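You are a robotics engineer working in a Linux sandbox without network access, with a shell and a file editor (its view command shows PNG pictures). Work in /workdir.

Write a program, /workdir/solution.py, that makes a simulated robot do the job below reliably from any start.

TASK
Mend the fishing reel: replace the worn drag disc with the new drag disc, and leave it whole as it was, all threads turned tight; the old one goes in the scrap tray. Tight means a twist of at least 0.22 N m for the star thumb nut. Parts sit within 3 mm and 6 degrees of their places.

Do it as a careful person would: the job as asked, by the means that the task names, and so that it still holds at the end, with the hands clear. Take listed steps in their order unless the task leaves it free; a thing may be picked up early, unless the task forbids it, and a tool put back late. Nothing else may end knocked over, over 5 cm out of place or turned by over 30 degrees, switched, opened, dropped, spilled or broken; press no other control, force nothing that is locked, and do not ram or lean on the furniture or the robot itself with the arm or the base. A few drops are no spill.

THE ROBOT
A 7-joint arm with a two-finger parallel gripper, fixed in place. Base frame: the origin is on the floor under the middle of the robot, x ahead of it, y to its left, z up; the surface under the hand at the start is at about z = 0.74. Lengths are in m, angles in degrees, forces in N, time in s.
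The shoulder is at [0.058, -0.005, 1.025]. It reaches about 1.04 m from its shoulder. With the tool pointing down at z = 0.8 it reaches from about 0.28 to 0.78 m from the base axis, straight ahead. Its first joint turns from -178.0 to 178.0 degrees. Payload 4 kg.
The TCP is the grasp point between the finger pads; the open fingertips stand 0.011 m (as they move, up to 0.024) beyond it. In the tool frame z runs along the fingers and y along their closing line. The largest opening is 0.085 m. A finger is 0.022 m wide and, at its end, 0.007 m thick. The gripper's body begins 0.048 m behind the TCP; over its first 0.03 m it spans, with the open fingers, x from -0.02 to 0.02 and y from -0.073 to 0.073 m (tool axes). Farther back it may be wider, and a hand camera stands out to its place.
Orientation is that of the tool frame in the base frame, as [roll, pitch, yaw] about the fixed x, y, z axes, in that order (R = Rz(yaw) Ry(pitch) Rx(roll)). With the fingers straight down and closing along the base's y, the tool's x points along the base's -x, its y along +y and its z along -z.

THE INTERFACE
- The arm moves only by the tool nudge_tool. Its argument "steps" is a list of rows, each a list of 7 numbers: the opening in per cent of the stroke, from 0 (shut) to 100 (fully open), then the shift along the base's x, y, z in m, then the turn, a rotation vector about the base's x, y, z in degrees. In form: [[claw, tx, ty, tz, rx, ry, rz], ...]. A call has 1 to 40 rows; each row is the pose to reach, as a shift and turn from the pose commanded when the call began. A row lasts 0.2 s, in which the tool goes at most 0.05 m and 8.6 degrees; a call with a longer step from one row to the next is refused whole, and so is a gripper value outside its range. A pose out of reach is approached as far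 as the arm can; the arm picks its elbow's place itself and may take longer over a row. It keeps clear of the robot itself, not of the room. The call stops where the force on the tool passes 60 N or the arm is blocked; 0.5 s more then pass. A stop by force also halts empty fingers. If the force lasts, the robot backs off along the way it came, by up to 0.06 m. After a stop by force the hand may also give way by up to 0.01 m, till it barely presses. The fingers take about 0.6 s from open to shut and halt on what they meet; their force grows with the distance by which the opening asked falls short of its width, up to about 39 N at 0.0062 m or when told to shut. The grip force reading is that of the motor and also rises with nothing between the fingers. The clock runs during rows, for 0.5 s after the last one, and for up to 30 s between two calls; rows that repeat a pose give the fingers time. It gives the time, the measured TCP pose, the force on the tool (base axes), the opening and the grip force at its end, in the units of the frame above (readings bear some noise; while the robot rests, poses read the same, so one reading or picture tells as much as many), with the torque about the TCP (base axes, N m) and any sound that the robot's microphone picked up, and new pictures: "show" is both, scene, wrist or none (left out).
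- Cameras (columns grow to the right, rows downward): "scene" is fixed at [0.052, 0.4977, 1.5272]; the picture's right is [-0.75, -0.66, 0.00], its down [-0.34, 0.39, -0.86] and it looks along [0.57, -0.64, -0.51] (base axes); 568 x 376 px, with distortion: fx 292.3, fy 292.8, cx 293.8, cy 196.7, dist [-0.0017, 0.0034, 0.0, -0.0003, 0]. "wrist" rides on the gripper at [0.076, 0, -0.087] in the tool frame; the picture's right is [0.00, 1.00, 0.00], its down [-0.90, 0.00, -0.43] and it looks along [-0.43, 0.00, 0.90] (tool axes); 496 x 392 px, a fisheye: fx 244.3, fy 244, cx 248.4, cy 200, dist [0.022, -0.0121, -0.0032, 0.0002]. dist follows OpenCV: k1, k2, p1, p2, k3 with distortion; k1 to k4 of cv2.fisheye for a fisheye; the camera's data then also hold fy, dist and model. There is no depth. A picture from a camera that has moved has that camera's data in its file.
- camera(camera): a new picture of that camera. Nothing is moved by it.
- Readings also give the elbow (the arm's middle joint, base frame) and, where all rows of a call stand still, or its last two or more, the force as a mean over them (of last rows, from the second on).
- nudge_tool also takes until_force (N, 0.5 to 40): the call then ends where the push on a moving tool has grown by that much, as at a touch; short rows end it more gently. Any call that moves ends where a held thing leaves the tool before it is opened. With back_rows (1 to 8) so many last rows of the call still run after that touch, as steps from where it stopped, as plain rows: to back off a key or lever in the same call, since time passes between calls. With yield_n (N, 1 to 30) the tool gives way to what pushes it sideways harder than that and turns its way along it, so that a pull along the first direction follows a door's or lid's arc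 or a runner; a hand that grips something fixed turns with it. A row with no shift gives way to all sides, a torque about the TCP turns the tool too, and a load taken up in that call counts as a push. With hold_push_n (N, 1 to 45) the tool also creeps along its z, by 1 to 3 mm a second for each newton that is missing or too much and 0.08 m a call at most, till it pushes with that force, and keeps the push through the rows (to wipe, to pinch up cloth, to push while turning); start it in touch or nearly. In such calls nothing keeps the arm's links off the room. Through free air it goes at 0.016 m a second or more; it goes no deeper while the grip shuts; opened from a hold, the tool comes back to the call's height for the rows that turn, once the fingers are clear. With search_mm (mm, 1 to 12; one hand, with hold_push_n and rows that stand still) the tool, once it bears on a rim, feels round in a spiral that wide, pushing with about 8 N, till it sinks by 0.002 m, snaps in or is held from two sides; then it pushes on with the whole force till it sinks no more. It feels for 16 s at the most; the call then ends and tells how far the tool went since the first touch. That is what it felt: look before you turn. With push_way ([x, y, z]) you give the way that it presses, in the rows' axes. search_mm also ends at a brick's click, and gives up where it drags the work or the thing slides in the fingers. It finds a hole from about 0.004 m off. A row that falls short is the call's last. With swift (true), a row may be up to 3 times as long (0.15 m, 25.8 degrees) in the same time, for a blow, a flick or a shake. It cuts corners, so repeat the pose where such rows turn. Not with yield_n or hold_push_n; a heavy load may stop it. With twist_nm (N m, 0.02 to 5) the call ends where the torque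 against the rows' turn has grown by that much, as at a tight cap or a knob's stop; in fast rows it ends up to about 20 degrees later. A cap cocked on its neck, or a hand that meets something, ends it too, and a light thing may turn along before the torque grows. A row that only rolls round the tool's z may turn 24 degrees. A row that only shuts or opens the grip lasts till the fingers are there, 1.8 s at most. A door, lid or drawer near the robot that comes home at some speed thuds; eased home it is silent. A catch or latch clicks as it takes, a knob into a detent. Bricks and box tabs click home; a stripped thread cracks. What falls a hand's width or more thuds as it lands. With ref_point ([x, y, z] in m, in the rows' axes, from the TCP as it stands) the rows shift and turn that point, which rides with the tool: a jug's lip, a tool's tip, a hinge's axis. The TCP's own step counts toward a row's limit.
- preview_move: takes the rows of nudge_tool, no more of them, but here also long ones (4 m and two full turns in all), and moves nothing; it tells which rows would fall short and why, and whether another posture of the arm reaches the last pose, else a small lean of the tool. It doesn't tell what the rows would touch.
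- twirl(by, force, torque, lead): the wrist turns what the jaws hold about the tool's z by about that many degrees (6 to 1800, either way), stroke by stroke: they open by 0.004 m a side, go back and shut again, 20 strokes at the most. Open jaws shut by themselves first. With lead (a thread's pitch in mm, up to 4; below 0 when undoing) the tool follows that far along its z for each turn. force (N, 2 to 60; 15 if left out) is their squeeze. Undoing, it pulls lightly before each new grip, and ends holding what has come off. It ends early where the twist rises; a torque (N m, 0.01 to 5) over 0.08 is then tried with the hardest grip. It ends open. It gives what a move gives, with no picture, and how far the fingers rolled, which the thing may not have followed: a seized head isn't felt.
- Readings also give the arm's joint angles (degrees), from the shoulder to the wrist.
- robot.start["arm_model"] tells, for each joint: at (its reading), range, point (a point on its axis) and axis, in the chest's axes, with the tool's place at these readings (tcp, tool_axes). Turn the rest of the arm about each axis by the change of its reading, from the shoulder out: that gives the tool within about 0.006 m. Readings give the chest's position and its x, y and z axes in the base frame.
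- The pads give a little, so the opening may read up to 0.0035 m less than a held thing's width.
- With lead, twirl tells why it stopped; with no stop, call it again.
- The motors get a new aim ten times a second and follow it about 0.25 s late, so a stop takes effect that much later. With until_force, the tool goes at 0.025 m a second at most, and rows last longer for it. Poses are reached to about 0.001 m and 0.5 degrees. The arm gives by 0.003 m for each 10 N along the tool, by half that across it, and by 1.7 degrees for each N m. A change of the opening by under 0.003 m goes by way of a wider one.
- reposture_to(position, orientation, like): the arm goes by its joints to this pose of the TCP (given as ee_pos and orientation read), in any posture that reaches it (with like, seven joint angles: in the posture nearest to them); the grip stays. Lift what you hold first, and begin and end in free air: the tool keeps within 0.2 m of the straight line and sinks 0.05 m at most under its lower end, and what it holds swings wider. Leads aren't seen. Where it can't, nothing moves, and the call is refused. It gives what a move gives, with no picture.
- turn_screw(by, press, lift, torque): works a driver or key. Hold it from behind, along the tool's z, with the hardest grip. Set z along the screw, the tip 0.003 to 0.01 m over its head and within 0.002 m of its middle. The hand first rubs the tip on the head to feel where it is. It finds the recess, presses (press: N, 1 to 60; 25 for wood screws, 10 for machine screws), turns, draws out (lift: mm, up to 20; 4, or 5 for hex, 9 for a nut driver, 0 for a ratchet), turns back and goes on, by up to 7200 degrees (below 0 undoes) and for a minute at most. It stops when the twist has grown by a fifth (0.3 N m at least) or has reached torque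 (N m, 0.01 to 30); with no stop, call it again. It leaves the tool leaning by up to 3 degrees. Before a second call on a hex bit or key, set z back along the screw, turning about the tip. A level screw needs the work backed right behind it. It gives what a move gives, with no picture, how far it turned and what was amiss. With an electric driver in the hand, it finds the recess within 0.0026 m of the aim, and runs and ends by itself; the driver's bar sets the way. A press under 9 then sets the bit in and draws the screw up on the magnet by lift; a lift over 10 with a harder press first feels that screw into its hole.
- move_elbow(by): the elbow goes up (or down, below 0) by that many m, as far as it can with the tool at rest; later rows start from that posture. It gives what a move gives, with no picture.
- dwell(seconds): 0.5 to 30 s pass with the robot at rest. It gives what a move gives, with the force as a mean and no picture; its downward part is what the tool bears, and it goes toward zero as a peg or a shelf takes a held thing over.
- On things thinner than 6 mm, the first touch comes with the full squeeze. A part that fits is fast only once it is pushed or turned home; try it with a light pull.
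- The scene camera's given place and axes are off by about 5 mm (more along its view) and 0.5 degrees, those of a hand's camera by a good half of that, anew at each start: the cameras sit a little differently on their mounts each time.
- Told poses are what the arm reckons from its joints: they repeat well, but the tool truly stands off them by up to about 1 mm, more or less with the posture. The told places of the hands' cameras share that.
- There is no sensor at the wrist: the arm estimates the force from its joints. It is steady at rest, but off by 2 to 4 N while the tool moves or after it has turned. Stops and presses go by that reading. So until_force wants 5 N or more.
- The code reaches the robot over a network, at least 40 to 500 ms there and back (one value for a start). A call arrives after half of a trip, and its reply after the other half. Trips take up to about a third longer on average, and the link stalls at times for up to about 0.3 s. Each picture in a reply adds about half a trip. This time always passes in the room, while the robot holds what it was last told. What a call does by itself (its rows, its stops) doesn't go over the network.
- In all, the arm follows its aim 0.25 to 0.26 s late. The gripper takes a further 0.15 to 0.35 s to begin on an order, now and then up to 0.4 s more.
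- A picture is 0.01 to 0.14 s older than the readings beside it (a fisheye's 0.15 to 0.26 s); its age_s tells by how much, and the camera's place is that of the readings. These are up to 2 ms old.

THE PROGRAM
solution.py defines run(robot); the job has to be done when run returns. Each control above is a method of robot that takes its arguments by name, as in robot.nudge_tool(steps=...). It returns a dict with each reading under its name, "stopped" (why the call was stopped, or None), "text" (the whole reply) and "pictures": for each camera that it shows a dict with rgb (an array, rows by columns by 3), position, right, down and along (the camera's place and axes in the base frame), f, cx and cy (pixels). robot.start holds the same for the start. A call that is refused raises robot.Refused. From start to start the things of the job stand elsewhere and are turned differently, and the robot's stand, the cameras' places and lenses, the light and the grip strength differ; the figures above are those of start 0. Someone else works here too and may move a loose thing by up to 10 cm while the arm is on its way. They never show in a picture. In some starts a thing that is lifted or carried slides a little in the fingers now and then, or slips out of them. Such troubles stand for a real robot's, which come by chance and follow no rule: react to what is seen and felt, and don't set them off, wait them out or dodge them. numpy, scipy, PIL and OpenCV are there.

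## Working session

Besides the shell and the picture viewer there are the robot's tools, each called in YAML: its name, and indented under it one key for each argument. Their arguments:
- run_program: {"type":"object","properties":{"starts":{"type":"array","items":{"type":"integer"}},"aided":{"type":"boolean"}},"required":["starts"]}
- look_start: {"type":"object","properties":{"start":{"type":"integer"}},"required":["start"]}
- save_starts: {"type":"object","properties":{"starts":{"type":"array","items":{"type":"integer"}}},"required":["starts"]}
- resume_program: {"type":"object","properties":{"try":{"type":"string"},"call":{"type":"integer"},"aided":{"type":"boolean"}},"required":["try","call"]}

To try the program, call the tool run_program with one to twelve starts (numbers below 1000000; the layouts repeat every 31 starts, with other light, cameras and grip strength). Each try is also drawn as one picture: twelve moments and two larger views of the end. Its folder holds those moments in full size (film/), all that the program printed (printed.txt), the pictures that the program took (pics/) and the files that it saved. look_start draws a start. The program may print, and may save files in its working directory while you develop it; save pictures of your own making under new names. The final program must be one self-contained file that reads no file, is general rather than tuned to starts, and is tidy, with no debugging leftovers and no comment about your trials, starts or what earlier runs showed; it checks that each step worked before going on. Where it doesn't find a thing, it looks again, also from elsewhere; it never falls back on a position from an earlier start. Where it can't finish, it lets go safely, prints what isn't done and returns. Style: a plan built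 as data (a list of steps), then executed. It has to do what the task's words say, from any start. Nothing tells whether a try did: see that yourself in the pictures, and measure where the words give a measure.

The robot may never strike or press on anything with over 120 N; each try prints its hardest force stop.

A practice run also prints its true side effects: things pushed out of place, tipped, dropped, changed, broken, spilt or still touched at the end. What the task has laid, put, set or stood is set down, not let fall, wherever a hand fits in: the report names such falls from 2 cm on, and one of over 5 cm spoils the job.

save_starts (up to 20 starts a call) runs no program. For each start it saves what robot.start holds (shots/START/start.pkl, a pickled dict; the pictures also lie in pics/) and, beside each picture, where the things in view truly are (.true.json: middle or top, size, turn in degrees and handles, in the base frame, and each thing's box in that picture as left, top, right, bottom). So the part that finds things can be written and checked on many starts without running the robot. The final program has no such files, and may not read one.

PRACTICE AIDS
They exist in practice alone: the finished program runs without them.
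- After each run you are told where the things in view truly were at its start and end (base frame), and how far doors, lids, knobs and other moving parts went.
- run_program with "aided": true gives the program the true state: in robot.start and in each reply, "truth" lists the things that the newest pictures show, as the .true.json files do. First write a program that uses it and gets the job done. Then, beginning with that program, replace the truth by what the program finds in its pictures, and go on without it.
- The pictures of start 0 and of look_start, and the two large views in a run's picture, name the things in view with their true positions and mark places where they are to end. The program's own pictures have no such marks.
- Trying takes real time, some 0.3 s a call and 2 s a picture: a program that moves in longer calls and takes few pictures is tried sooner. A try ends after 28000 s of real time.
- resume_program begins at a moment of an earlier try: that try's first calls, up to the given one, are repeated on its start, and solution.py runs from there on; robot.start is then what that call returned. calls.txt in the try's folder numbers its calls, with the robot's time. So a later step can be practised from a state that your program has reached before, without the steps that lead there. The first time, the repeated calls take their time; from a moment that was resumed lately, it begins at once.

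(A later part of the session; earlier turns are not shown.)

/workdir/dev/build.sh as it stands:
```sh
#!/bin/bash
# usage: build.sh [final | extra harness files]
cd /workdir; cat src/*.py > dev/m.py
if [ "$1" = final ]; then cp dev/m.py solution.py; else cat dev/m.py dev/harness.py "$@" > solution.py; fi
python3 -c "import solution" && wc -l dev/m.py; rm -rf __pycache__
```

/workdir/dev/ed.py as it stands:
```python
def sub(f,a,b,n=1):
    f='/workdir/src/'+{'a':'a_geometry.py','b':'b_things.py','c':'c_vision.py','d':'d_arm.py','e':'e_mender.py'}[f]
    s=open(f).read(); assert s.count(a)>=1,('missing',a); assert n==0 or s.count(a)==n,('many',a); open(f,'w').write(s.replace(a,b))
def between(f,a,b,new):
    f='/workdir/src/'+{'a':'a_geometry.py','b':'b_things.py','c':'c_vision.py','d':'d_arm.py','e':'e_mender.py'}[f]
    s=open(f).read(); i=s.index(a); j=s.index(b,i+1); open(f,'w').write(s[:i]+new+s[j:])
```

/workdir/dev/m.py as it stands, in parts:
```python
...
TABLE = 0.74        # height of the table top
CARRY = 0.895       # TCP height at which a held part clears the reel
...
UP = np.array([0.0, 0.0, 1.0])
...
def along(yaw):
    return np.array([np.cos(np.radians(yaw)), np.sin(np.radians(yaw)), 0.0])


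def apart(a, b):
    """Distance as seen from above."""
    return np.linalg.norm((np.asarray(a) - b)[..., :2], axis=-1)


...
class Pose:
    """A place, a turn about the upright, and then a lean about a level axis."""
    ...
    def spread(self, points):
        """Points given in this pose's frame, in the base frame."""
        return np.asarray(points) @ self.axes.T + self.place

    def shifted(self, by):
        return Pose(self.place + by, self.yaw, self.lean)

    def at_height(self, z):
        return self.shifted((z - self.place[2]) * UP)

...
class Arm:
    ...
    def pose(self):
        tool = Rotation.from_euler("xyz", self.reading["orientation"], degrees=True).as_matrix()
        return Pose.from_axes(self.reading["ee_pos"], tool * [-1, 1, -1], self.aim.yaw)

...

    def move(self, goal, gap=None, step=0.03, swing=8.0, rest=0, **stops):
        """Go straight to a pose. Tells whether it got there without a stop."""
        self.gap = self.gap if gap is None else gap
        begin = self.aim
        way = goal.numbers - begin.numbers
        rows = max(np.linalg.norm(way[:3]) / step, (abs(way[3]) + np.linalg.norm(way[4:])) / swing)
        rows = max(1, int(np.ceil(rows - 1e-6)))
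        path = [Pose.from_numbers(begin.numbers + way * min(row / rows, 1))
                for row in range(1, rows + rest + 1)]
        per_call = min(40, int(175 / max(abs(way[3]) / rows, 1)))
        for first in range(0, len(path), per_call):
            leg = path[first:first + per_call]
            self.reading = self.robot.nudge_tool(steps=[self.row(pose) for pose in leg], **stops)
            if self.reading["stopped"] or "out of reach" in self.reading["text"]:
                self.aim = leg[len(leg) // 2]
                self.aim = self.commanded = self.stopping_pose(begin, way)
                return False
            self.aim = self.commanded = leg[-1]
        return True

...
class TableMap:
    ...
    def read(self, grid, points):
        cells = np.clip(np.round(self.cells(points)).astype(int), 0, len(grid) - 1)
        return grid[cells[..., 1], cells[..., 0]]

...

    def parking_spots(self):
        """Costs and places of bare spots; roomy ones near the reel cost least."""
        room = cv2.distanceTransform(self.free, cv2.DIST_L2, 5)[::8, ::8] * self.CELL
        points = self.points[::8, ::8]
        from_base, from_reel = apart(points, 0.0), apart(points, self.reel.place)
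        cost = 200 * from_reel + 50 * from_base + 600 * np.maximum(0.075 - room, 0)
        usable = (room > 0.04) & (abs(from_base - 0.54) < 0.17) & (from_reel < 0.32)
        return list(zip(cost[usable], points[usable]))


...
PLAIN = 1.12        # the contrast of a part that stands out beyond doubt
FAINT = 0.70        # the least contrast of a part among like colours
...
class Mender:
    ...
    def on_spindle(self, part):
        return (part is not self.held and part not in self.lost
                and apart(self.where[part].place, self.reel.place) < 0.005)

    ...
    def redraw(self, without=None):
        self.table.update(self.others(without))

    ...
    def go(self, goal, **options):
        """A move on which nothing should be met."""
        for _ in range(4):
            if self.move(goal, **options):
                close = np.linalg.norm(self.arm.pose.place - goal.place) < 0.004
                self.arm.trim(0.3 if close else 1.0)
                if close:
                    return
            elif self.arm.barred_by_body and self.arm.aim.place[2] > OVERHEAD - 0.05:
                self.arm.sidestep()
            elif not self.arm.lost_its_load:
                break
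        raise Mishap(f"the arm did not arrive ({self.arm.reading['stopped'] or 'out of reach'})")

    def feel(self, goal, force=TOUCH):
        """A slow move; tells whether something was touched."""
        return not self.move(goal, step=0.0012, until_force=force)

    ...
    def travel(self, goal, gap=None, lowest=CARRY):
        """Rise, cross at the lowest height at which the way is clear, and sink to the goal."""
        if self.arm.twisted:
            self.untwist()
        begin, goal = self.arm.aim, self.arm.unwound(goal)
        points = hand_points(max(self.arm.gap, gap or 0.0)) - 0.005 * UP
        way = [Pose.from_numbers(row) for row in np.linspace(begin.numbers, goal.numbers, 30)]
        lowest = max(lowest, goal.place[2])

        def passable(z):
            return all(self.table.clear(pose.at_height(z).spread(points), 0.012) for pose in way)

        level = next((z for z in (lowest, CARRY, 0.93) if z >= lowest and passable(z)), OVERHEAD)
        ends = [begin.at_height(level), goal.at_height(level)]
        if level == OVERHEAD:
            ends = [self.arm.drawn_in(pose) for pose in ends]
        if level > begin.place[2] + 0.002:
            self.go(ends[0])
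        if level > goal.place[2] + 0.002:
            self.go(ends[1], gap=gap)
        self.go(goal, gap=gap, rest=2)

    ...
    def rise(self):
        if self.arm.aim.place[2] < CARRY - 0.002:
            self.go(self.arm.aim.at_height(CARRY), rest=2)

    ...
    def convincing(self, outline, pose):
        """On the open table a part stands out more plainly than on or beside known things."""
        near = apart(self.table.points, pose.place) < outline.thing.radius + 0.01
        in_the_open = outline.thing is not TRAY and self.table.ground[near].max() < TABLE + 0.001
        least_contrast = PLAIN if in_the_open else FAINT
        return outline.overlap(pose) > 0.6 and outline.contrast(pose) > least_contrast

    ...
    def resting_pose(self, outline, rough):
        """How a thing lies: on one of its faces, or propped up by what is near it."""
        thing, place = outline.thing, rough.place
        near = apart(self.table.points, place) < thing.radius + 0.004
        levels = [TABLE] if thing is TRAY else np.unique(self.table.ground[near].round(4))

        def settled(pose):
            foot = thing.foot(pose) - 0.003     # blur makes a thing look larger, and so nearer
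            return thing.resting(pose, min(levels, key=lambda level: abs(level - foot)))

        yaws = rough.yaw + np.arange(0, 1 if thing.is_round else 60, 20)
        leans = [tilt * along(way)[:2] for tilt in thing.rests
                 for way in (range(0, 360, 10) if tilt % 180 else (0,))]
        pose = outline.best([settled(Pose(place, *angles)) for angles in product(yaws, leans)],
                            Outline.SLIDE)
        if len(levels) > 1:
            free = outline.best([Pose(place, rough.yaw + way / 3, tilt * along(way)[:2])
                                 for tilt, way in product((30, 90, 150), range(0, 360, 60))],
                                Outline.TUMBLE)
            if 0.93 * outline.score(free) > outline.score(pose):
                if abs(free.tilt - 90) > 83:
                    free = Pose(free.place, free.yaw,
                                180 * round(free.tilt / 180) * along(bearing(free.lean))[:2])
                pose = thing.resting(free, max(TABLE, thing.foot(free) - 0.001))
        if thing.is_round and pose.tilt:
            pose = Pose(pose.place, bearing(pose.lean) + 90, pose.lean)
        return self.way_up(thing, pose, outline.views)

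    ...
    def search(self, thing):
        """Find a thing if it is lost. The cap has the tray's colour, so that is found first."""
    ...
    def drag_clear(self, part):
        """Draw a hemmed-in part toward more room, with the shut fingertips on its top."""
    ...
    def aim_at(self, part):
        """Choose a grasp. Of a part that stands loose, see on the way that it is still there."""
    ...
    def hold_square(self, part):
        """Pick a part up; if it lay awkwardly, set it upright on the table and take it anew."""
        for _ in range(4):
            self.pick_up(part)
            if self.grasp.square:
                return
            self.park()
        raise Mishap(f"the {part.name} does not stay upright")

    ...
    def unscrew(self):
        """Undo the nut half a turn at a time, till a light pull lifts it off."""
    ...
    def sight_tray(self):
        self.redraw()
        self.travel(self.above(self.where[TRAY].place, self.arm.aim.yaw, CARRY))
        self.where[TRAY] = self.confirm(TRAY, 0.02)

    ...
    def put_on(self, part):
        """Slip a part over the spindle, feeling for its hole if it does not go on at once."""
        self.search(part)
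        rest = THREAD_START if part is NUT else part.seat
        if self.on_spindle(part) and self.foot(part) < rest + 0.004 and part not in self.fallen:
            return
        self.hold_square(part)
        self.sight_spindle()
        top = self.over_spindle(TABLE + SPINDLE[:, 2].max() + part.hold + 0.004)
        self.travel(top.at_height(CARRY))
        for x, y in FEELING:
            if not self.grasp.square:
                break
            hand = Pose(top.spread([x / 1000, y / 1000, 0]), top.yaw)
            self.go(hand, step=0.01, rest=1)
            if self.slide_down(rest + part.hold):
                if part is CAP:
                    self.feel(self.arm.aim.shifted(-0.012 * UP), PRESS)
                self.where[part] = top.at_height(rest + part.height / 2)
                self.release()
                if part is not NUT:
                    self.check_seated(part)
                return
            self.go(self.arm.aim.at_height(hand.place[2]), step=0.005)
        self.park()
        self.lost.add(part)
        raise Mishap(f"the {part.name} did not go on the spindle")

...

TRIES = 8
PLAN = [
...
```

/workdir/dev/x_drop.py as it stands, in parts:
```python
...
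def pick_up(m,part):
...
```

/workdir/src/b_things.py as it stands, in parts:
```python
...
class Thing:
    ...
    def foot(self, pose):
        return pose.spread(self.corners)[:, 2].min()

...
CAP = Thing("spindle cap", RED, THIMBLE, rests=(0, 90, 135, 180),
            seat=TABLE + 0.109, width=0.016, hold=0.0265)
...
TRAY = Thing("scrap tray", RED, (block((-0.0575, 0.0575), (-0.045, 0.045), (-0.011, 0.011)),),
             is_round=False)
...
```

```bash
cd /workdir && sed -n 280,510p src/e_mender.py
```

```text
        yaws = rough.yaw + np.arange(0, 1 if thing.is_round else 60, 20)
        leans = [tilt * along(way)[:2] for tilt in thing.rests
                 for way in (range(0, 360, 10) if tilt % 180 else (0,))]
        pose = outline.best([settled(Pose(place, *angles)) for angles in product(yaws, leans)],
                            Outline.SLIDE)
        if len(levels) > 1:
            free = outline.best([Pose(place, rough.yaw + way / 3, tilt * along(way)[:2])
                                 for tilt, way in product((30, 90, 150), range(0, 360, 60))],
                                Outline.TUMBLE)
            if 0.93 * outline.score(free) > outline.score(pose):
                if abs(free.tilt - 90) > 83:
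                    free = Pose(free.place, free.yaw,
                                180 * round(free.tilt / 180) * along(bearing(free.lean))[:2])
                pose = thing.resting(free, max(TABLE, thing.foot(free) - 0.001))
        if thing.is_round and pose.tilt:
            pose = Pose(pose.place, bearing(pose.lean) + 90, pose.lean)
        return self.way_up(thing, pose, outline.views)

    def way_up(self, thing, pose, views):
        """Decide between a pose and its reverse where their outlines are much alike."""
        if thing is CAP:
            return max(pose, pose.turned_over(), key=self.sight_bore)
        upward = pose.turned_over() if pose.tilt > 90 else pose
        if thing is NUT and upward.tilt == 0:
            return upward.turned_over() if hub_step(views, pose) > 0.0027 else upward
        return pose if 180 in thing.rests else upward

    def follow_leads(self, thing):
        """Look where a thing was last and all round the reel, and closer at whatever may be it.

        Returns its pose, or None. After setbacks a faint match counts only once no lead is left.
        """
        leads = [(FAINT, place) for place in (self.where[thing].place, *self.reel.spread(LOOKOUTS))]
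        enough = FAINT if self.setbacks < 2 else PLAIN
        visited, best, best_contrast = [], None, 0.0

        def among(places, place):
            return np.linalg.norm(places - place, axis=-1).min() < 0.015 + thing.radius

        while leads and len(visited) < 25 and best_contrast < enough:
            visited.append(max(leads, key=lambda lead: lead[0])[1])
            for contrast, outline, rough in self.matches(thing, visited[-1]):
                if (contrast > best_contrast and among(visited[-1], rough.place)
                        and self.convincing(outline, rough)):
                    best, best_contrast = (outline, rough), contrast
                leads.append((contrast, rough.place))
            leads = [lead for lead in leads if lead[0] > 0.45 and not among(visited, lead[1])]
        if not best:
            return None
        on_axis = apart(best[1].place, self.reel.place) < 0.005
        return self.spindle_pose(*best) if on_axis else self.resting_pose(*best)

    def search(self, thing):
        """Find a thing if it is lost. The cap has the tray's colour, so that is found first."""
        if thing not in self.lost:
            return
        if thing is CAP:
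            self.lost.add(TRAY)
            self.search(TRAY)
        pose = self.follow_leads(thing)
        if pose is None and thing is CAP:
            views = self.look_round(self.where[TRAY].place)
            pose = views and cap_in_tray(views, self.where[TRAY])
        if not pose:
            raise Mishap(f"the {thing.name} was not found")
        self.where[thing] = pose
        self.lost.remove(thing)

    def sight_spindle(self):
        """Measure the reel's axis anew, in the posture in which the hand works on it."""
        self.travel(self.above(self.reel.place, self.reel.yaw + 180, CARRY))
        dots, own = find_dots(self.look(), self.reel, 0.004)
        if len(dots) >= 3:
            self.reel = self.reel.shifted(np.mean(dots - self.reel.spread(own), axis=0))

    # ---- gripping and setting down

    def dislike(self, hand):
        """A pose's cost to the arm. After setbacks chance has a share, so others get tried."""
        return self.arm.strain(hand) + 25 * max(self.setbacks - 1, 0) * self.dice.random()

    def choose_grasp(self, part):
        """The cheapest way to hold a part for which the hand has room."""
        pose = self.where[part]
        self.redraw(without=part)
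        if self.on_spindle(part):
            hand = self.over_spindle(self.foot(part) + part.hold)
            return Grasp(hand, part.width, part.width + 0.016)
        well_seen = not (part is CAP and self.in_tray(part))
        margins = MARGINS if self.setbacks % 2 else MARGINS[:-1]
        options = []
        for cost, hand, width, pitch, square in possible_grasps(part, pose):
            if not (self.arm.reaches(hand) and self.arm.reaches(hand.at_height(CARRY))):
                continue
            square = square and well_seen
            cost += 0.02 * abs(wrap(hand.yaw - pose.yaw))
            cost += self.dislike(hand) * (0.1 if square else 1.0)
            for (margin, tight), (slack, narrow) in product(margins, SLACKS):
                grasp = Grasp(hand, width, width + slack, pitch, square)
                options.append((cost + tight + narrow, margin, grasp))
        for _, margin, grasp in sorted(options, key=lambda option: option[0]):
            points = np.vstack([hand_points(grasp.width), hand_points(grasp.opening),
                                hand_points(grasp.opening) + 0.02 * UP])
            if self.table.clear(grasp.hand.spread(points), margin):
                return replace(grasp, hand=self.arm.unwound(grasp.hand))
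        self.lost.add(part)
        self.drag_clear(part)
        raise Mishap(f"there was no room to grip the {part.name}")

    def drag_clear(self, part):
        """Draw a hemmed-in part toward more room, with the shut fingertips on its top."""
        pose = self.where[part]
        room = cv2.distanceTransform(np.uint8(self.table.heights < self.foot(part) + 0.003),
                                     cv2.DIST_L2, 5)
        way = max((0.025 * along(yaw) for yaw in range(0, 360, 15)), key=lambda way:
                  self.table.read(room, np.linspace(pose.place, pose.place + way, 5)).sum())
        top = pose.spread(part.corners)[:, 2].max() + tip_reach(0.0)
        for share, more in product((0.0, 0.2, 0.4), (0, 30, -30, 60, -60, 90, -90)):
            hand = Pose(pose.place + share * way, self.reel.yaw + 180 + more).at_height(top)
            if self.arm.reaches(hand) and self.table.clear(hand.spread(hand_points(0.0)), 0.0):
                self.travel(hand.shifted(0.012 * UP), gap=0.0)
                if self.feel(self.arm.aim.shifted(-0.02 * UP)):
                    self.move(self.arm.aim.shifted(-0.003 * UP))
                    self.move(self.arm.aim.shifted(way), step=0.003, until_force=15)
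                self.rise()
                return

    def abandon(self, part, why):
        """Let go of a part that is not as it was believed to be."""
        self.release()
        self.lost.add(part)
        raise Mishap(why)

    def close_on(self, part):
        """Shut the fingers, and check that they hold something as wide as the part."""
        self.arm.move(self.arm.aim, gap=0.0, rest=1)
        if abs(self.arm.reading["finger_gap"] - self.grasp.width) > 0.006:
            self.abandon(part, f"the fingers missed the {part.name}")

    def take_over(self, part):
        hand, pose = self.arm.aim, self.where[part]
        self.held = part
        self.fallen.discard(part)
        self.in_hand = Pose.from_axes((pose.place - hand.place) @ hand.axes,
                                      hand.axes.T @ pose.axes, 0.0)

    def aim_at(self, part):
        """Choose a grasp. Of a part that stands loose, see on the way that it is still there."""
        self.grasp = self.choose_grasp(part)
        if self.grasp.square and not self.on_spindle(part):
            lookout = self.above(self.where[part].place, self.grasp.hand.yaw, CARRY)
            self.travel(lookout, gap=self.grasp.opening)
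            self.where[part] = self.confirm(part, 0.012)
            self.grasp = self.choose_grasp(part)
            self.travel(self.grasp.hand.shifted(0.065 * UP), gap=self.grasp.opening)
            self.confirm(part, 0.004)

    def pick_up(self, part):
        """Take a part from the spindle, or from wherever it lies."""
        if self.held is part:
            return
        self.search(part)
        if part is NUT and self.on_spindle(part):
            self.unscrew()
            return
        self.aim_at(part)
        hand, opening = self.grasp.hand, self.grasp.opening
        ready = hand.shifted(0.02 * hand.axes[:, 2])
        if apart(self.arm.aim.place, ready.place) > 0.001 or abs(self.arm.aim.yaw - ready.yaw) > 1:
            self.travel(ready.at_height(max(CARRY, ready.place[2])), gap=opening)
        self.go(ready, gap=opening, step=0.02, rest=1)
        self.move(hand, step=0.003, until_force=8)
        if self.arm.aim.place[2] > hand.place[2] + 0.003:
            self.abandon(part, f"the fingers met something on their way to the {part.name}")
        self.close_on(part)
        self.take_over(part)
        if not self.move(self.arm.aim.shifted(0.02 * UP), step=0.003, until_force=18):
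            self.abandon(part, f"the {part.name} does not come away")
        if self.arm.aim.place[2] < CARRY:
            near_axis = apart(hand.place, self.reel.place) < 0.01
            self.go(self.arm.aim.at_height(CARRY), step=0.005 if near_axis else 0.02)

    def choose_placing(self, spots, surface):
        """The hand's pose at which the held part comes down on a spot, as upright as it can."""
        part, grasp = self.held, self.grasp
        self.redraw()
        shut = np.vstack([hand_points(grasp.width), self.in_hand.spread(part.corners)])
        points = np.vstack([shut, hand_points(grasp.opening)])
        options = []
        for more, (askew, extra) in product(range(-180, 180, 15), ((0, 0), (-20, 60), (20, 60))):
            yaw = self.arm.aim.yaw + more
            lean = np.clip(grasp.pitch + askew, *LEAN_RANGE) * along(yaw + 90)
            hand = Pose((0, 0, 0), yaw, lean[:2])
            hand = hand.shifted(-hand.spread(self.in_hand.place))
            hand = hand.shifted((surface + 0.001 - hand.spread(shut)[:, 2].min()) * UP)
            extra += 0.03 * abs(more) + self.dislike(hand.shifted(self.reel.place))
            options += [(cost + extra + tight, margin, hand, spot)
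                        for (cost, spot), (margin, tight) in product(spots, MARGINS[:2])]
        for _, margin, hand, spot in sorted(options, key=lambda option: option[0]):
            hand = hand.shifted(spot * [1, 1, 0])
            if (self.arm.reaches(hand) and self.arm.reaches(hand.at_height(CARRY))
                    and self.table.clear(hand.spread(points), margin)):
                return self.arm.unwound(hand)
        raise Mishap(f"there is no room to set the {part.name} down")

    def set_down(self, hand):
        """Lower the held part till it rests, let go of it, and look how it lies."""
        part = self.held
        self.go(hand.shifted(0.014 * UP), step=0.02)
        if not self.feel(hand.shifted(-0.012 * UP)):
            raise Mishap(f"nothing was felt under the {part.name}")
        height_error = abs(self.arm.pose.place[2] - hand.place[2])
        as_planned = self.grasp.square and hand.tilt == 0 and height_error < 0.0025
        self.where[part] = Pose(hand.spread(self.in_hand.place) - 0.001 * UP,
                                hand.yaw + self.in_hand.yaw)
        self.lost.add(part)
        self.release()
        self.rise()
        if as_planned:
            with suppress(Mishap):
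                self.where[part] = self.confirm(part, 0.003)
                self.lost.remove(part)
        self.search(part)

    def park(self):
        """Set the held part down on a spot of the table that is seen to be bare."""
        for _ in range(4):
            self.redraw()
            hand = self.choose_placing(self.table.parking_spots(), TABLE)
            spot = hand.spread(self.in_hand.place)
```

```bash
cd /workdir && cat src/c_vision.py; cat dev/harness.py dev/x_drop.py
```

```text
# ------------------------------------------------------------------ vision

class Lens:
    """A camera's geometry, corrected by a shift, a turn and a zoom of its mount."""

    def __init__(self, picture, mount):
        axes = np.array([picture["right"], picture["down"], picture["along"]])
        self.picture = picture
        self.eye = picture["position"] + mount[:3] @ axes
        self.axes = turn(*mount[3:6]) @ axes
        self.focal = np.array([picture["f"], picture.get("fy", picture["f"])]) * (1 + mount[6])
        self.centre = np.array([picture["cx"], picture["cy"]])

    def project(self, points):
        seen = (points - self.eye) @ self.axes.T
        off_axis = np.hypot(seen[..., 0], seen[..., 1]) + 1e-12
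        if self.picture.get("model") == "fisheye":
            angle = np.arctan2(off_axis, seen[..., 2])
            k1, k2, k3, k4 = self.picture["dist"]
            a2 = np.minimum(angle * angle, 1.7)
            spread = angle * (1 + a2 * (k1 + a2 * (k2 + a2 * (k3 + a2 * k4))))
        else:
            spread = off_axis / np.maximum(seen[..., 2], 1e-3)
        return seen[..., :2] * (spread / off_axis)[..., None] * self.focal + self.centre

    def sample(self, image, points):
        """What an image shows at a lattice of points; zero outside it."""
        return cv2.remap(image, self.project(points).astype(np.float32), None, cv2.INTER_LINEAR)


class View(Lens):
    """A picture. From the row `hand_row` down, the hand may hide the table."""

    def __init__(self, picture, mount, hand_row):
        super().__init__(picture, mount)
        self.hand_row = hand_row
        self.rgb = picture["rgb"].astype(np.float32)
        smooth = cv2.GaussianBlur(self.rgb, (0, 0), 0.7)
        red, green, blue = cv2.split(np.log(smooth + 8))
        tones = np.dstack([red - green, green - blue, green])
        bluish = (abs(blue - red - 0.65) < 0.35) & (abs(green - 4.5) < 0.75)
        tones -= np.median(tones[bluish] if bluish.any() else tones[0], axis=0)
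        # An overexposed channel is in truth brighter than it reads, so a tone has two bounds.
        red, green, blue = cv2.split(0.3 * np.clip((smooth - 240) / 12, 0, 1))
        self.most = tones + np.dstack([red, green, green])
        self.least = tones - np.maximum(np.dstack([green - red, blue - red, 0 * green]), 0)

    def match(self, colour):
        """Per pixel: 1 for this colour, 0.3 for its hue alone, -1 for others, 0 if hidden."""
        low, high = np.array(colour, np.float32).T
        inside = np.minimum(self.most - low, high - self.least) / 0.08
        evidence = np.clip(inside, np.float32([-1, -1, 0.3]), 1).min(axis=2)
        evidence[self.hand_row:] = 0
        return evidence


def fill_hull(image, pixels, value):
    hull = cv2.convexHull(np.round(16 * np.clip(pixels, -2000, 2000)).astype(np.int32))
    cv2.fillConvexPoly(image, hull, value, shift=4)


def peaks(score, spacing, least):
    """Rows and columns of the local maxima of a map, the highest first."""
    found = np.argwhere((score == cv2.dilate(score, round_kernel(spacing))) & (score > least))
    return sorted(map(tuple, found), key=lambda cell: -score[cell])


def reel_hints(view):
    """Places where a picture shows the spool's blue together with the board's brown."""
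    cell = 0.005
    points = lattice((0.3, 0.0), TABLE + 0.05, 0.9, cell)

    def share(colour, blur):
        seen = (view.sample(view.match(colour), points) > 0.35).astype(np.float32)
        return cv2.GaussianBlur(seen, (0, 0), blur / cell)

    in_reach = abs(apart(points, 0.0) - 0.58) < 0.3
    score = share(SPOOL_BLUE, 0.03) * np.minimum(share(BROWN, 0.05), 0.05) * in_reach
    return [points[cell] for cell in peaks(score, 20, 0.002)[:2]]


def recognise_reel(view, near):
    """The reel's rough pose from the colours of its knobs, spool and board, or None."""
    cell, half = 0.002, 0.24
    layers = []
    for colour, marks in REEL_MARKS:
        seen = view.sample(view.match(colour), lattice(near, TABLE + marks[0, 2], half, cell))
        layers.append((cv2.GaussianBlur(np.maximum(seen, 0), (0, 0), 0.003 / cell), marks))
    points = lattice(near, TABLE, half, cell).reshape(-1, 3)
    best, reel = 0.25, None
    for yaw in np.arange(0.0, 360.0, 3.0):
        score = 1.0
        for layer, marks in layers:
            offsets = np.round(Pose((0, 0, 0), yaw).spread(marks) / cell).astype(int)
            score *= np.mean([np.roll(layer, (-y, -x), (0, 1)) for x, y, _ in offsets], axis=0)
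        if score.max() > best:
            best, reel = score.max(), Pose(points[score.argmax()], yaw)
    return reel


def find_dots(view, reel, within):
    """The spool's dots that are seen whole: their places, and those in the reel's frame."""
    cell = 0.0005
    points = lattice(reel.place, SPOOL_TOP, 0.06, cell)
    red, _, blue = cv2.split(view.sample(view.rgb, points))
    shade = np.sqrt(np.maximum(blue - red, 0) + 10)
    on_spool = (view.sample(view.match(SPOOL_BLUE), points) > -0.9).astype(np.float32)
    radii = apart(lattice((0, 0), 0, 0.007, cell), 0.0)
    window, rim = radii < 0.007, abs(radii - 0.0065) < 0.0005
    dot = np.clip((radii - DOT_RADIUS) / 0.0015, -0.5, 0.5)
    dot = window * (dot - dot[window].mean()) / dot[window].std()

    def mean(image, weights):
        return cv2.filter2D(image, -1, weights / np.count_nonzero(weights))

    def summit(before, at, after):
        return cell * (before - after) / (2 * min(before - 2 * at + after, -1e-6))

    variance = mean(shade ** 2, window) - mean(shade, window) ** 2
    likeness = mean(shade, dot) / np.sqrt(np.maximum(variance, 0.1))
    whole = mean(on_spool, rim) > 0.9
    dots = np.array([
        points[i, j] + [summit(*likeness[i, j - 1:j + 2]), summit(*likeness[i - 1:i + 2, j]), 0]
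        for i, j in peaks(np.pad(likeness[1:-1, 1:-1], 1), 7, 0.72) if whole[i, j]
    ]).reshape(-1, 3)
    gaps = apart(dots[:, None], reel.spread(DOTS))
    near = gaps.min(axis=1) < within
    return dots[near], DOTS[gaps.argmin(axis=1)[near]]


def calibrate(views, reel):
    """The camera's mount and the reel's pose that explain the dots in all views."""
    sights = []
    for view in views:
        dots, own = find_dots(view, reel, 0.013)
        sights.append((view.picture, view.project(dots), own))
    if sum(len(own) for _, _, own in sights) < 2 * len(views):
        raise Mishap("too few of the spool's dots were seen")
    doubt = np.array([0.003] * 3 + [0.3] * 3 + [0.002] + [0.01] * 2 + [5.0])

    def unpack(values):
        return values[:7], Pose(reel.place + [*values[7:9], 0], reel.yaw + values[9])

    def errors(values):
        mount, pose = unpack(values)
        pixels = [Lens(picture, mount).project(pose.spread(own)) - seen
                  for picture, seen, own in sights]
        return np.r_[np.vstack(pixels).ravel() / 0.25, values / doubt]

    best = least_squares(errors, np.zeros(10), x_scale=doubt, loss="soft_l1")
    if np.median(abs(best.fun)) > 3:
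        raise Mishap("the views of the reel disagree")
    return unpack(best.x)


def ring_brightness(views, pose, middles, radius):
    """The log of the red that views show all round circles, which are given in a pose's frame."""
    points = pose.spread(middles[:, None] + drum(radius, 0.0, 0.0))
    return np.mean([view.sample(np.log(view.rgb[..., 0] + 8), points) for view in views], axis=0)


def bore_darkness(view, cap):
    """By how much the middle of the cap's foot is darker than every side of its rim."""
    middles = lattice((0, 0), -CAP.height / 2, 0.0015, 0.0005).reshape(-1, 3)
    inner, outer = (ring_brightness([view], cap, middles, radius) for radius in (0.001, 0.005))
    return (np.percentile(outer, 25, axis=1) - inner.mean(axis=1)).max()


def cap_in_tray(views, tray):
    """In the red tray the red cap shows by the shade all round it. Returns a pose, or None."""
    middles = block(np.arange(-0.049, 0.050, 0.001), np.arange(-0.036, 0.037, 0.001), (0.005,))
    inner, outer = (ring_brightness(views, tray, middles, radius) for radius in (0.005, 0.0095))
    shade = np.percentile(inner - outer, 15, axis=1)
    pose = CAP.resting(Pose(tray.spread(middles[shade.argmax()])), TRAY_FLOOR)
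    return pose if shade.max() > 0.14 else None


def hub_step(views, nut):
    """How far the top of the nut's hub stands over that of its arms."""
    def height(inner, outer):
        def agreement(z):
            points = lattice(nut.place, z, outer, 0.0005)
            ring = (apart(points, nut.place) >= inner) & (apart(points, nut.place) < outer)
            return np.corrcoef([view.sample(view.rgb, points)[ring] @ [1, 0, -1]
                                for view in views]).sum()
        return max(nut.place[2] + np.arange(-0.004, 0.012, 0.0002), key=agreement)

    return height(0.0, 0.008) - height(0.012, 0.027)


class Outline:
    """Fits the outline of a thing to the evidence for its colour in some views."""
    SIZE = 160
    STRIDES = np.diag([0.003, 0.003, 0.004, 12.0, 16.0, 16.0])
    SLIDE, RISE, TUMBLE = (0, 1), (0, 1, 2), (0, 1, 2, 4, 5)

    def __init__(self, thing, sights, near):
        self.thing = thing
        self.views = [view for view, _ in sights]
        self.splits = np.cumsum([len(solid) for solid in thing.solids])[:-1]
        self.patches = []
        per_metre = self.SIZE / (2 * thing.radius + 0.045)
        self.fringe = round_kernel(0.006 * per_metre)
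        for view, evidence in sights:
            zoom = per_metre * np.linalg.norm(near - view.eye) / view.focal[0]
            shift = self.SIZE / 2 - zoom * view.project(near)
            patch = cv2.warpAffine(evidence, np.c_[zoom * np.eye(2), shift], (self.SIZE,) * 2)
            patch = cv2.GaussianBlur(patch, (0, 0), 0.0012 * per_metre)
            self.patches.append((view, zoom, shift, patch))

    def shapes(self, pose):
        corners = pose.spread(self.thing.corners)
        for view, zoom, shift, patch in self.patches:
            shape = np.zeros(patch.shape, np.float32)
            for pixels in np.split(view.project(corners) * zoom + shift, self.splits):
                fill_hull(shape, pixels, 1)
            yield shape, patch

    def score(self, pose):
        return sum((shape * patch).sum() for shape, patch in self.shapes(pose))

    def overlap(self, pose):
        """From 0 to 1: how well the outline and the patch of colour agree."""
        both = either = sure = 0
        for shape, patch in self.shapes(pose):
            both += shape[patch > 0].sum()
            sure += shape[patch > 0.4].sum()
            either += (shape * np.clip(-3 * patch, 0.4, 1))[patch <= 0].sum()
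            either += (cv2.dilate(shape, self.fringe) - shape)[patch > 0.4].sum()
        return min(both, 2 * sure) / max(both + either, 1)

    def contrast(self, pose):
        """Up to 2: by how much the evidence inside the outline passes that just outside it."""
        return np.mean([cv2.mean(patch, np.uint8(shape))[0]
                        - cv2.mean(patch, np.uint8(cv2.dilate(shape, self.fringe) - shape))[0]
                        for shape, patch in self.shapes(pose)])

    def fit(self, pose, freedom):
        """Climb from a pose to the best one, changing only some of its numbers."""
        strides = self.STRIDES[[*freedom] if self.thing.is_round else [*freedom, 3]]
        best = self.score(pose)
        for scale in (1, 1 / 2, 1 / 4, 1 / 8, 1 / 24):
            improved = True
            while improved:
                improved = False
                for stride in np.vstack([strides, -strides]):
                    trial = Pose.from_numbers(pose.numbers + scale * stride)
                    score = self.score(trial)
                    if score > best:
                        pose, best, improved = trial, score, True
        return pose

    def best(self, poses, freedom):
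        return max((self.fit(pose, freedom) for pose in poses), key=self.score)




import pickle, sys, time, traceback
np.set_printoptions(suppress=True,linewidth=170,precision=2)
class Spy:
    def __init__(s, robot):
        s.r=robot; s.start=robot.start; s.Refused=robot.Refused; s.truth={}; s.n=0; s.last=robot.start; s.take(robot.start)
        s.log=open('log.txt','w')
    def take(s,rep):
        for t in rep.get('truth') or []: s.truth[t['name']]=t
    def say(s,*a):
        __builtins__['print'](*a,file=s.log,flush=True) if isinstance(__builtins__,dict) else __builtins__.print(*a,file=s.log,flush=True)
    def __getattr__(s,name):
        def call(**kw):
            f=sys._getframe(1); st=[]
            while f and f.f_code.co_name not in('run','attempt','<module>'):
                if f.f_code.co_name not in('move','go','w','look'): st.append(f.f_code.co_name)
                f=f.f_back
            try: rep=getattr(s.r,name)(**kw)
            except s.Refused as e: s.say('REFUSED',e); raise
            s.n+=1; s.take(rep)
            if name=='camera':
                d=dict(rep['pictures'][kw['camera']]); d.update(truth=rep.get('truth'),known=dict(s.truth),stack=st[::-1],state={k:s.last[k] for k in('ee_pos','orientation','finger_gap')},tag='>'.join(st[::-1]),mount=M[0].mount,reel=M[0].reel and M[0].reel.numbers)
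                pickle.dump(d,open(f'v{s.n:04d}.pkl','wb')); s.say(s.n,'PIC','>'.join(st[::-1]))
            elif 'ee_pos' in rep:
                s.last=r=rep
                keys=('clock','ee_pos','orientation','ft_','finger_','joint','elbow','chest','mean force')
                s.say(s.n,'>'.join(st[::-1][-2:]),r['ee_pos'],r['orientation'],'F',r['ft_force'],'T',r['ft_torque'][2],'g',r['finger_gap'],'j',*[round(a) for a in r['joint angles']],[l[:(400 if "out of reach" in l else 70)] for l in r['text'].split('\n') if not l.startswith(keys)] or '')
            return rep
        return call
M=[]; S=[]
def true_centre(th):
    t=S[0].truth.get(th.name)
    return None if t is None else np.array([*t['centre'][:2],np.mean(t['foot_top_z'])])
def report(tag,th,pose):
    t=S[0].truth.get(th.name)
    S[0].say('  #',tag,th.name,'at',pose.place*1000,'tilt',round(pose.tilt),*(() if t is None else ('err',(pose.place-true_centre(th))*1000,'true tilt',t['tilt'],'dyaw',round(wrap(pose.yaw-t['yaw'],60)))))
def after(cls,name,fn):
    old=getattr(cls,name)
    def w(self,*a,**k):
        pre=set(getattr(self,'lost',()))
        r=old(self,*a,**k); fn(self,r,pre,*a); return r
    setattr(cls,name,w)
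    for i,st in enumerate(PLAN):
        if st[1] is old: PLAN[i]=(st[0],w,*st[2:])
after(Mender,'__init__',lambda m,r,p,*a:M.append(m))
after(Outline,'overlap',lambda o,r,p,pose:S[0].say('     overlap',o.thing.name,round(float(r),2),pose.place*1000,round(pose.tilt)))
after(Mender,'confirm',lambda m,r,p,th,w:(report('confirm d=%.1f'%(1000*apart(r.place,m.where[th].place)),th,r)))
after(Mender,'search',lambda m,r,p,th:th in p and report('found',th,m.where[th]))
def axis(m,tag):
    t=S[0].truth.get('reel spool'); S[0].say('  #',tag,m.reel.place*1000,round(m.reel.yaw,1),t and (m.reel.place-t['centre'])[:2]*1000,'mount',m.mount*[1e3,1e3,1e3,1,1,1,100])
after(Mender,'measure_reel',lambda m,*a:axis(m,'measured'))
after(Mender,'find_reel',lambda m,*a:axis(m,'rough'))
after(Mender,'sight_spindle',lambda m,*a:axis(m,'sighted'))
after(Mender,'choose_grasp',lambda m,g,p,th:S[0].say('  # grasp',th.name,g.hand.numbers*[1e3,1e3,1e3,1,1,1],'pitch',g.pitch,g.square,round(g.opening-g.width,3)))
after(Mender,'close_on',lambda m,r,p,th:S[0].say('  # closed' if th is not NUT else '  closed',th.name,'pulled',(m.arm.pose.place-m.grasp.hand.place)@m.grasp.hand.axes*1000,m.arm.reading['finger_gap']))
_fd=find_dots
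def find_dots(v,reel,w):
    d,o=_fd(v,reel,w); S[0].say('     dots',len(d),((d-reel.spread(o)).mean(0)*1000)[:2] if len(d) else ''); return d,o
_print=print
def print(*a):
    _print(*a); S[0].say('  #!!',*a)
_run=run
def run(robot):
    S.append(Spy(robot)); t=time.process_time()
    try: _run(S[0])
    except Exception: print(traceback.format_exc())
    print('cpu',round(time.process_time()-t),'calls',S[0].n,'clock',S[0].last['clock'])
after(Mender,'sight_bore',lambda m,r,p,c:S[0].say('  # bore',round(float(r),2),-c.axes[:,2]))
_best=Outline.best
def _b(o,poses,fr):
    r=_best(o,poses,fr)
    if sys._getframe(1).f_code.co_name=='resting_pose': S[0].say('     best',round(float(o.score(r))),r.place*1000,r.lean)
    return r
Outline.best=_b
after(Outline,'contrast',lambda o,r,p,pose:S[0].say('     contrast',round(float(r),2)))
def _tr(frame,event,arg):
    if event=='return' and frame.f_code.co_name=='screw_down' and 'felt' in frame.f_locals:
        L=frame.f_locals; print('TWIST',L['twists'],round(L['felt'],2),round(L['sprung'],2),L['gap'],round(L['foot'],4),arg)
_sd=Mender.screw_down
def w(m,yaw):
    sys.setprofile(_tr)
    try: return _sd(m,yaw)
    finally: sys.setprofile(None)
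Mender.screw_down=w
_print2=print
def print(*a):
    _print2(*a); e=sys.exc_info()[1]
    if e is not None and not isinstance(e,Mishap): _print2(traceback.format_exc())

_pu=Mender.pick_up; DONE=set(); RNG=[]
def pick_up(m,part):
    _pu(m,part)
    if not RNG: RNG.append(np.random.default_rng(int(abs(m.robot.start['ee_pos'][0]*1e4+m.mount[0]*1e7))+SEED))
    f=sys._getframe(1); names=[]
    while f: names.append(f.f_code.co_name); f=f.f_back
    key=(part.name,'put_on' in names)
    if key in DONE or RNG[0].random()>PDROP: DONE.add(key); return
    DONE.add(key); r=RNG[0].uniform(0.008,0.085); a=RNG[0].uniform(-80,80)
    m.travel(m.over_spindle(CARRY).shifted(r*along(m.reel.yaw+180+a)))
    print('DROP',part.name,round(r*1000),round(a))
    m.arm.move(m.arm.aim,gap=part.width+.012); m.move(m.arm.aim,gap=0.0,rest=3)
Mender.pick_up=pick_up
SEED=0; PDROP=0.6
```

```bash
cd /workdir && cat > dev/p13.py <<'EOF'
from ed import *
# 1
sub('d','''    def move(self, goal, gap=None''','''    def raised(self, z):
        """The pose straight over the present one, with less lean, to spare the wrist."""
        return Pose(self.aim.place, self.aim.yaw, 0.8 * self.aim.lean).at_height(z)

    def move(self, goal, gap=None''')
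sub('e','ends = [begin.at_height(level), goal.at_height(level)]','ends = [self.arm.raised(level), goal.at_height(level)]')
sub('e','self.go(self.arm.aim.at_height(CARRY), rest=2)','self.go(self.arm.raised(CARRY), rest=2)')
# 2
sub('e','''            elif not self.arm.lost_its_load:
''','''            elif self.arm.reading["stopped"] and not self.arm.lost_its_load:
''')
# 3
sub('e','''        near = apart(self.table.points, place) < thing.radius + 0.004
        levels = [TABLE] if thing is TRAY else np.unique(self.table.ground[near].round(4))

''','''        distance = apart(self.table.points, place)
        ground = np.full_like(distance, TABLE) if thing is TRAY else self.table.ground
        levels = np.unique(ground[distance < 0.006])

''')
sub('e','''        if len(levels) > 1:
''','''        if np.ptp(ground[distance < thing.radius + 0.004]) > 0.001:
''')
sub('e','max(TABLE, thing.foot(free) - 0.001)','max(TABLE, thing.foot(free) - 0.002)')
# 4, 5
sub('e','''        near = apart(self.table.points, pose.place) < outline.thing.radius + 0.01
        in_the_open = outline.thing is not TRAY and self.table.ground[near].max() < TABLE + 0.001
        least_contrast = PLAIN if in_the_open else FAINT
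''','''        in_the_open = outline.thing is not TRAY and self.table.is_open(outline.thing, pose)
        least_contrast = PLAIN if in_the_open else FAINT
''')
sub('d','''    def parking_spots(self):''','''    def is_open(self, thing, pose):
        """Whether nothing stands under or right beside a thing."""
        near = apart(self.points, pose.place) < thing.radius + 0.01
        return self.ground[near].max() < TABLE + 0.001

    def parking_spots(self):''')
sub('e','''        self.lost.add(part)
        self.drag_clear(part)
''','''        self.drag_clear(part)
''')
between('e','''        pose = self.where[part]
        room = cv2''','''        top = pose.spread(part.corners)''','''        pose = self.where[part]
        self.lost.add(part)
        room = cv2.distanceTransform(np.uint8(self.table.heights < self.foot(part) + 0.003),
                                     cv2.DIST_L2, 5) * self.table.CELL

        def merit(way):
            track = np.linspace(pose.place, pose.place + way, 5)
            return np.minimum(self.table.read(room, track), 0.05).sum() - apart(track[-1], 0.0) / 2

        way = max((0.025 * along(yaw) for yaw in range(0, 360, 15)), key=merit)
''')
sub('e','if self.feel(self.arm.aim.shifted(-0.02 * UP)):','if self.feel(self.arm.aim.shifted(-0.028 * UP)):')
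sub('e','''            self.unscrew()
            return
        self.aim_at(part)
''','''            self.unscrew()
            return
        self.redraw(without=part)
        if self.setbacks % 4 == 3 and not (self.on_spindle(part)
                                           or self.table.is_open(part, self.where[part])):
            self.drag_clear(part)
            self.search(part)
        self.aim_at(part)
''')
# 6
sub('e','''        self.pick_up(part)
        self.sight_tray()
''','''        self.hold_square(part)
        self.sight_tray()
''')
# 7
sub('e','''        options = []
        for more, (askew, extra)''','''        on_its_side = part is CAP and abs(grasp.pitch) > 100      # from a slant it would fall back
        pitch = grasp.pitch - on_its_side * np.copysign(90, grasp.pitch)
        options = []
        for more, (askew, extra)''')
sub('e','np.clip(grasp.pitch + askew','np.clip(pitch + askew')
# 8
sub('e','TRIES = 8','TRIES = 12')
sub('e','''        for _ in range(4):
            self.pick_up(part)''','''        for _ in range(5):
            self.pick_up(part)''')
EOF
cd dev && python3 p13.py && cd .. && dev/build.sh dev/x_drop.py; ls runs | tail -12; grep "  # \|#!!" runs/040_start27/log.txt | tail -60
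```

```text
1562 dev/m.py
039_start122
039_start236
040_start123
040_start124
040_start125
040_start126
040_start127
040_start128
040_start2
040_start27
040_start5
040_start6
  # grasp star thumb nut [578.74 409.57 827.   291.51   0.     0.  ] pitch 0.0 True 0.016
  # confirm d=0.3 star thumb nut at [578.99 409.44 809.  ] tilt 0 err [-0.01 -0.56  1.  ] true tilt 0 dyaw -1
  # confirm d=0.8 star thumb nut at [412.25 508.25 746.  ] tilt 0 err [-0.75  0.25  0.  ] true tilt 0 dyaw 0
  # grasp pressure plate [557.9  446.01 850.   225.01   0.     0.  ] pitch 0.0 True 0.016
  # closed pressure plate pulled [ 0.29  0.15 -0.3 ] 0.0241
  #!! DROP pressure plate 62 -73
  #!! Trouble in the step 'lift the pressure plate off and set it aside': the pressure plate slipped out of the fingers
  # found pressure plate at [394.61 535.25 746.5 ] tilt 180 err [ 0.61 -1.75 -6.  ] true tilt 20 dyaw 15
  # grasp worn drag disc [557.9  446.01 836.   225.01   0.     0.  ] pitch 0.0 True 0.016
  # closed worn drag disc pulled [-0.06  0.08  0.  ] 0.038
  #!! DROP worn drag disc 10 41
  #!! Trouble in the step 'lay the worn drag disc in the scrap tray': the worn drag disc slipped out of the fingers
  # found worn drag disc at [562.69 401.58 807.5 ] tilt 0 err [-0.31 -1.42  1.  ] true tilt 180 dyaw 20
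  # grasp worn drag disc [562.69 401.58 828.   300.01   0.     0.  ] pitch 0.0 True 0.016
  # confirm d=0.5 worn drag disc at [562.56 401.08 807.5 ] tilt 0 err [-0.44 -1.92  1.  ] true tilt 180 dyaw 20
  # grasp worn drag disc [562.56 401.08 828.   300.01   0.     0.  ] pitch 0.0 True 0.016
  # confirm d=0.0 worn drag disc at [562.56 401.08 807.5 ] tilt 0 err [-0.44 -1.92  1.  ] true tilt 180 dyaw 20
  # closed worn drag disc pulled [-0.05 -0.04  0.2 ] 0.0376
  # confirm d=1.4 scrap tray at [517.01 278.71 751.  ] tilt 0 err [-0.99  1.71  0.  ] true tilt 0 dyaw 0
  # confirm d=1.0 scrap tray at [518.01 278.46 751.  ] tilt 0 err [0.01 1.46 0.  ] true tilt 0 dyaw 1
  # confirm d=1.5 worn drag disc at [516.89 280.21 748.5 ] tilt 0 err [0.89 1.21 0.  ] true tilt 180 dyaw 19
  # confirm d=1.7 scrap tray at [515.51 277.96 751.  ] tilt 0 err [-2.49  0.96  0.  ] true tilt 0 dyaw 0
  # confirm d=1.8 worn drag disc at [515.14 279.84 748.5 ] tilt 0 err [-0.86  0.84  0.  ] true tilt 180 dyaw 19
  # grasp new drag disc [465.01 417.59 765.   225.01   0.     0.  ] pitch 0.0 True 0.016
  # confirm d=2.9 new drag disc at [462.76 419.34 744.5 ] tilt 0 err [-1.24 -0.66  0.  ] true tilt 0 dyaw -11
  # grasp new drag disc [462.76 419.34 765.   225.01   0.     0.  ] pitch 0.0 True 0.016
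  # confirm d=1.1 new drag disc at [462.01 418.59 744.5 ] tilt 0 err [-1.99 -1.41  0.  ] true tilt 0 dyaw -11
  # closed new drag disc pulled [-0.28 -0.23 -0.3 ] 0.0373
  #!! DROP new drag disc 71 -34
  #!! Trouble in the step 'put the new drag disc on': the new drag disc slipped out of the fingers
  # found new drag disc at [466.82 375.41 744.5 ] tilt 0 err [-0.18  0.41  0.  ] true tilt 180 dyaw -4
  # grasp new drag disc [466.82 375.41 765.   255.01   0.     0.  ] pitch 0.0 True 0.016
  # confirm d=0.4 new drag disc at [466.82 375.04 744.5 ] tilt 0 err [-0.18  0.04  0.  ] true tilt 180 dyaw -4
  # grasp new drag disc [466.82 375.04 765.   255.01   0.     0.  ] pitch 0.0 True 0.016
  # confirm d=0.8 new drag disc at [466.7  374.29 744.5 ] tilt 0 err [-0.3  -0.71  0.  ] true tilt 180 dyaw -4
  # closed new drag disc pulled [ 0.11  0.11 -0.2 ] 0.0376
  # sighted [557.95 446.16 740.  ] 45.0 [-1.05  0.16] mount [-3.81  0.64 -7.51  0.13 -0.27 -0.11 -0.05]
  # confirm d=0.5 new drag disc at [557.58 446.54 815.5 ] tilt 0 err [-0.42  0.54 -0.  ] true tilt 180 dyaw 27
  # grasp pressure plate [384.64 545.22 767.43 315.   -21.21 -21.21] pitch 150 False 0.016
  #!! Trouble in the step 'put the pressure plate back': the fingers missed the pressure plate
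  # found pressure plate at [396.74 534.75 758.5 ] tilt 0 err [ 0.74 -1.25  6.5 ] true tilt 20 dyaw 15
  # grasp pressure plate [396.74 534.75 782.    90.     0.     0.  ] pitch 0.0 True 0.016
  # confirm d=0.6 pressure plate at [396.86 534.12 758.5 ] tilt 0 err [ 0.86 -1.88  6.5 ] true tilt 20 dyaw 15
  # grasp pressure plate [396.86 534.12 782.    90.     0.     0.  ] pitch 0.0 True 0.016
  # confirm d=1.4 pressure plate at [397.99 533.37 758.5 ] tilt 0 err [ 1.99 -2.63  6.5 ] true tilt 20 dyaw 15
  #!! Trouble in the step 'put the pressure plate back': the fingers missed the pressure plate
  # found pressure plate at [416.61 595.62 746.5 ] tilt 0 err [-1.39 -1.38  0.  ] true tilt 0 dyaw 4
  #!! Trouble in the step 'put the pressure plate back': there was no room to grip the pressure plate
  # found pressure plate at [422.49 617.87 746.5 ] tilt 0 err [-0.51 -0.13  0.  ] true tilt 0 dyaw 4
  #!! Trouble in the step 'put the pressure plate back': there was no room to grip the pressure plate
  # found pressure plate at [422.24 617.75 746.5 ] tilt 0 err [-0.76 -0.25  0.  ] true tilt 0 dyaw 4
  #!! Trouble in the step 'put the pressure plate back': there was no room to grip the pressure plate
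  # found pressure plate at [422.49 618.   746.5 ] tilt 0 err [-0.51 -0.    0.  ] true tilt 0 dyaw 4
  #!! Trouble in the step 'put the pressure plate back': there was no room to grip the pressure plate
  # found pressure plate at [422.49 617.87 746.5 ] tilt 0 err [-0.51 -0.13  0.  ] true tilt 0 dyaw 4
  #!! Trouble in the step 'put the pressure plate back': there was no room to grip the pressure plate
  # found pressure plate at [422.24 617.75 746.5 ] tilt 0 err [-0.76 -0.25  0.  ] true tilt 0 dyaw 4
  #!! Trouble in the step 'put the pressure plate back': there was no room to grip the pressure plate
  #!! Not done: put the pressure plate back; put the star thumb nut back and turn it tight; put the spindle cap back and press it home; see that the worn drag disc still lies in the scrap tray; take the hand away
  #!! cpu 70 calls 520 clock 944.3
```

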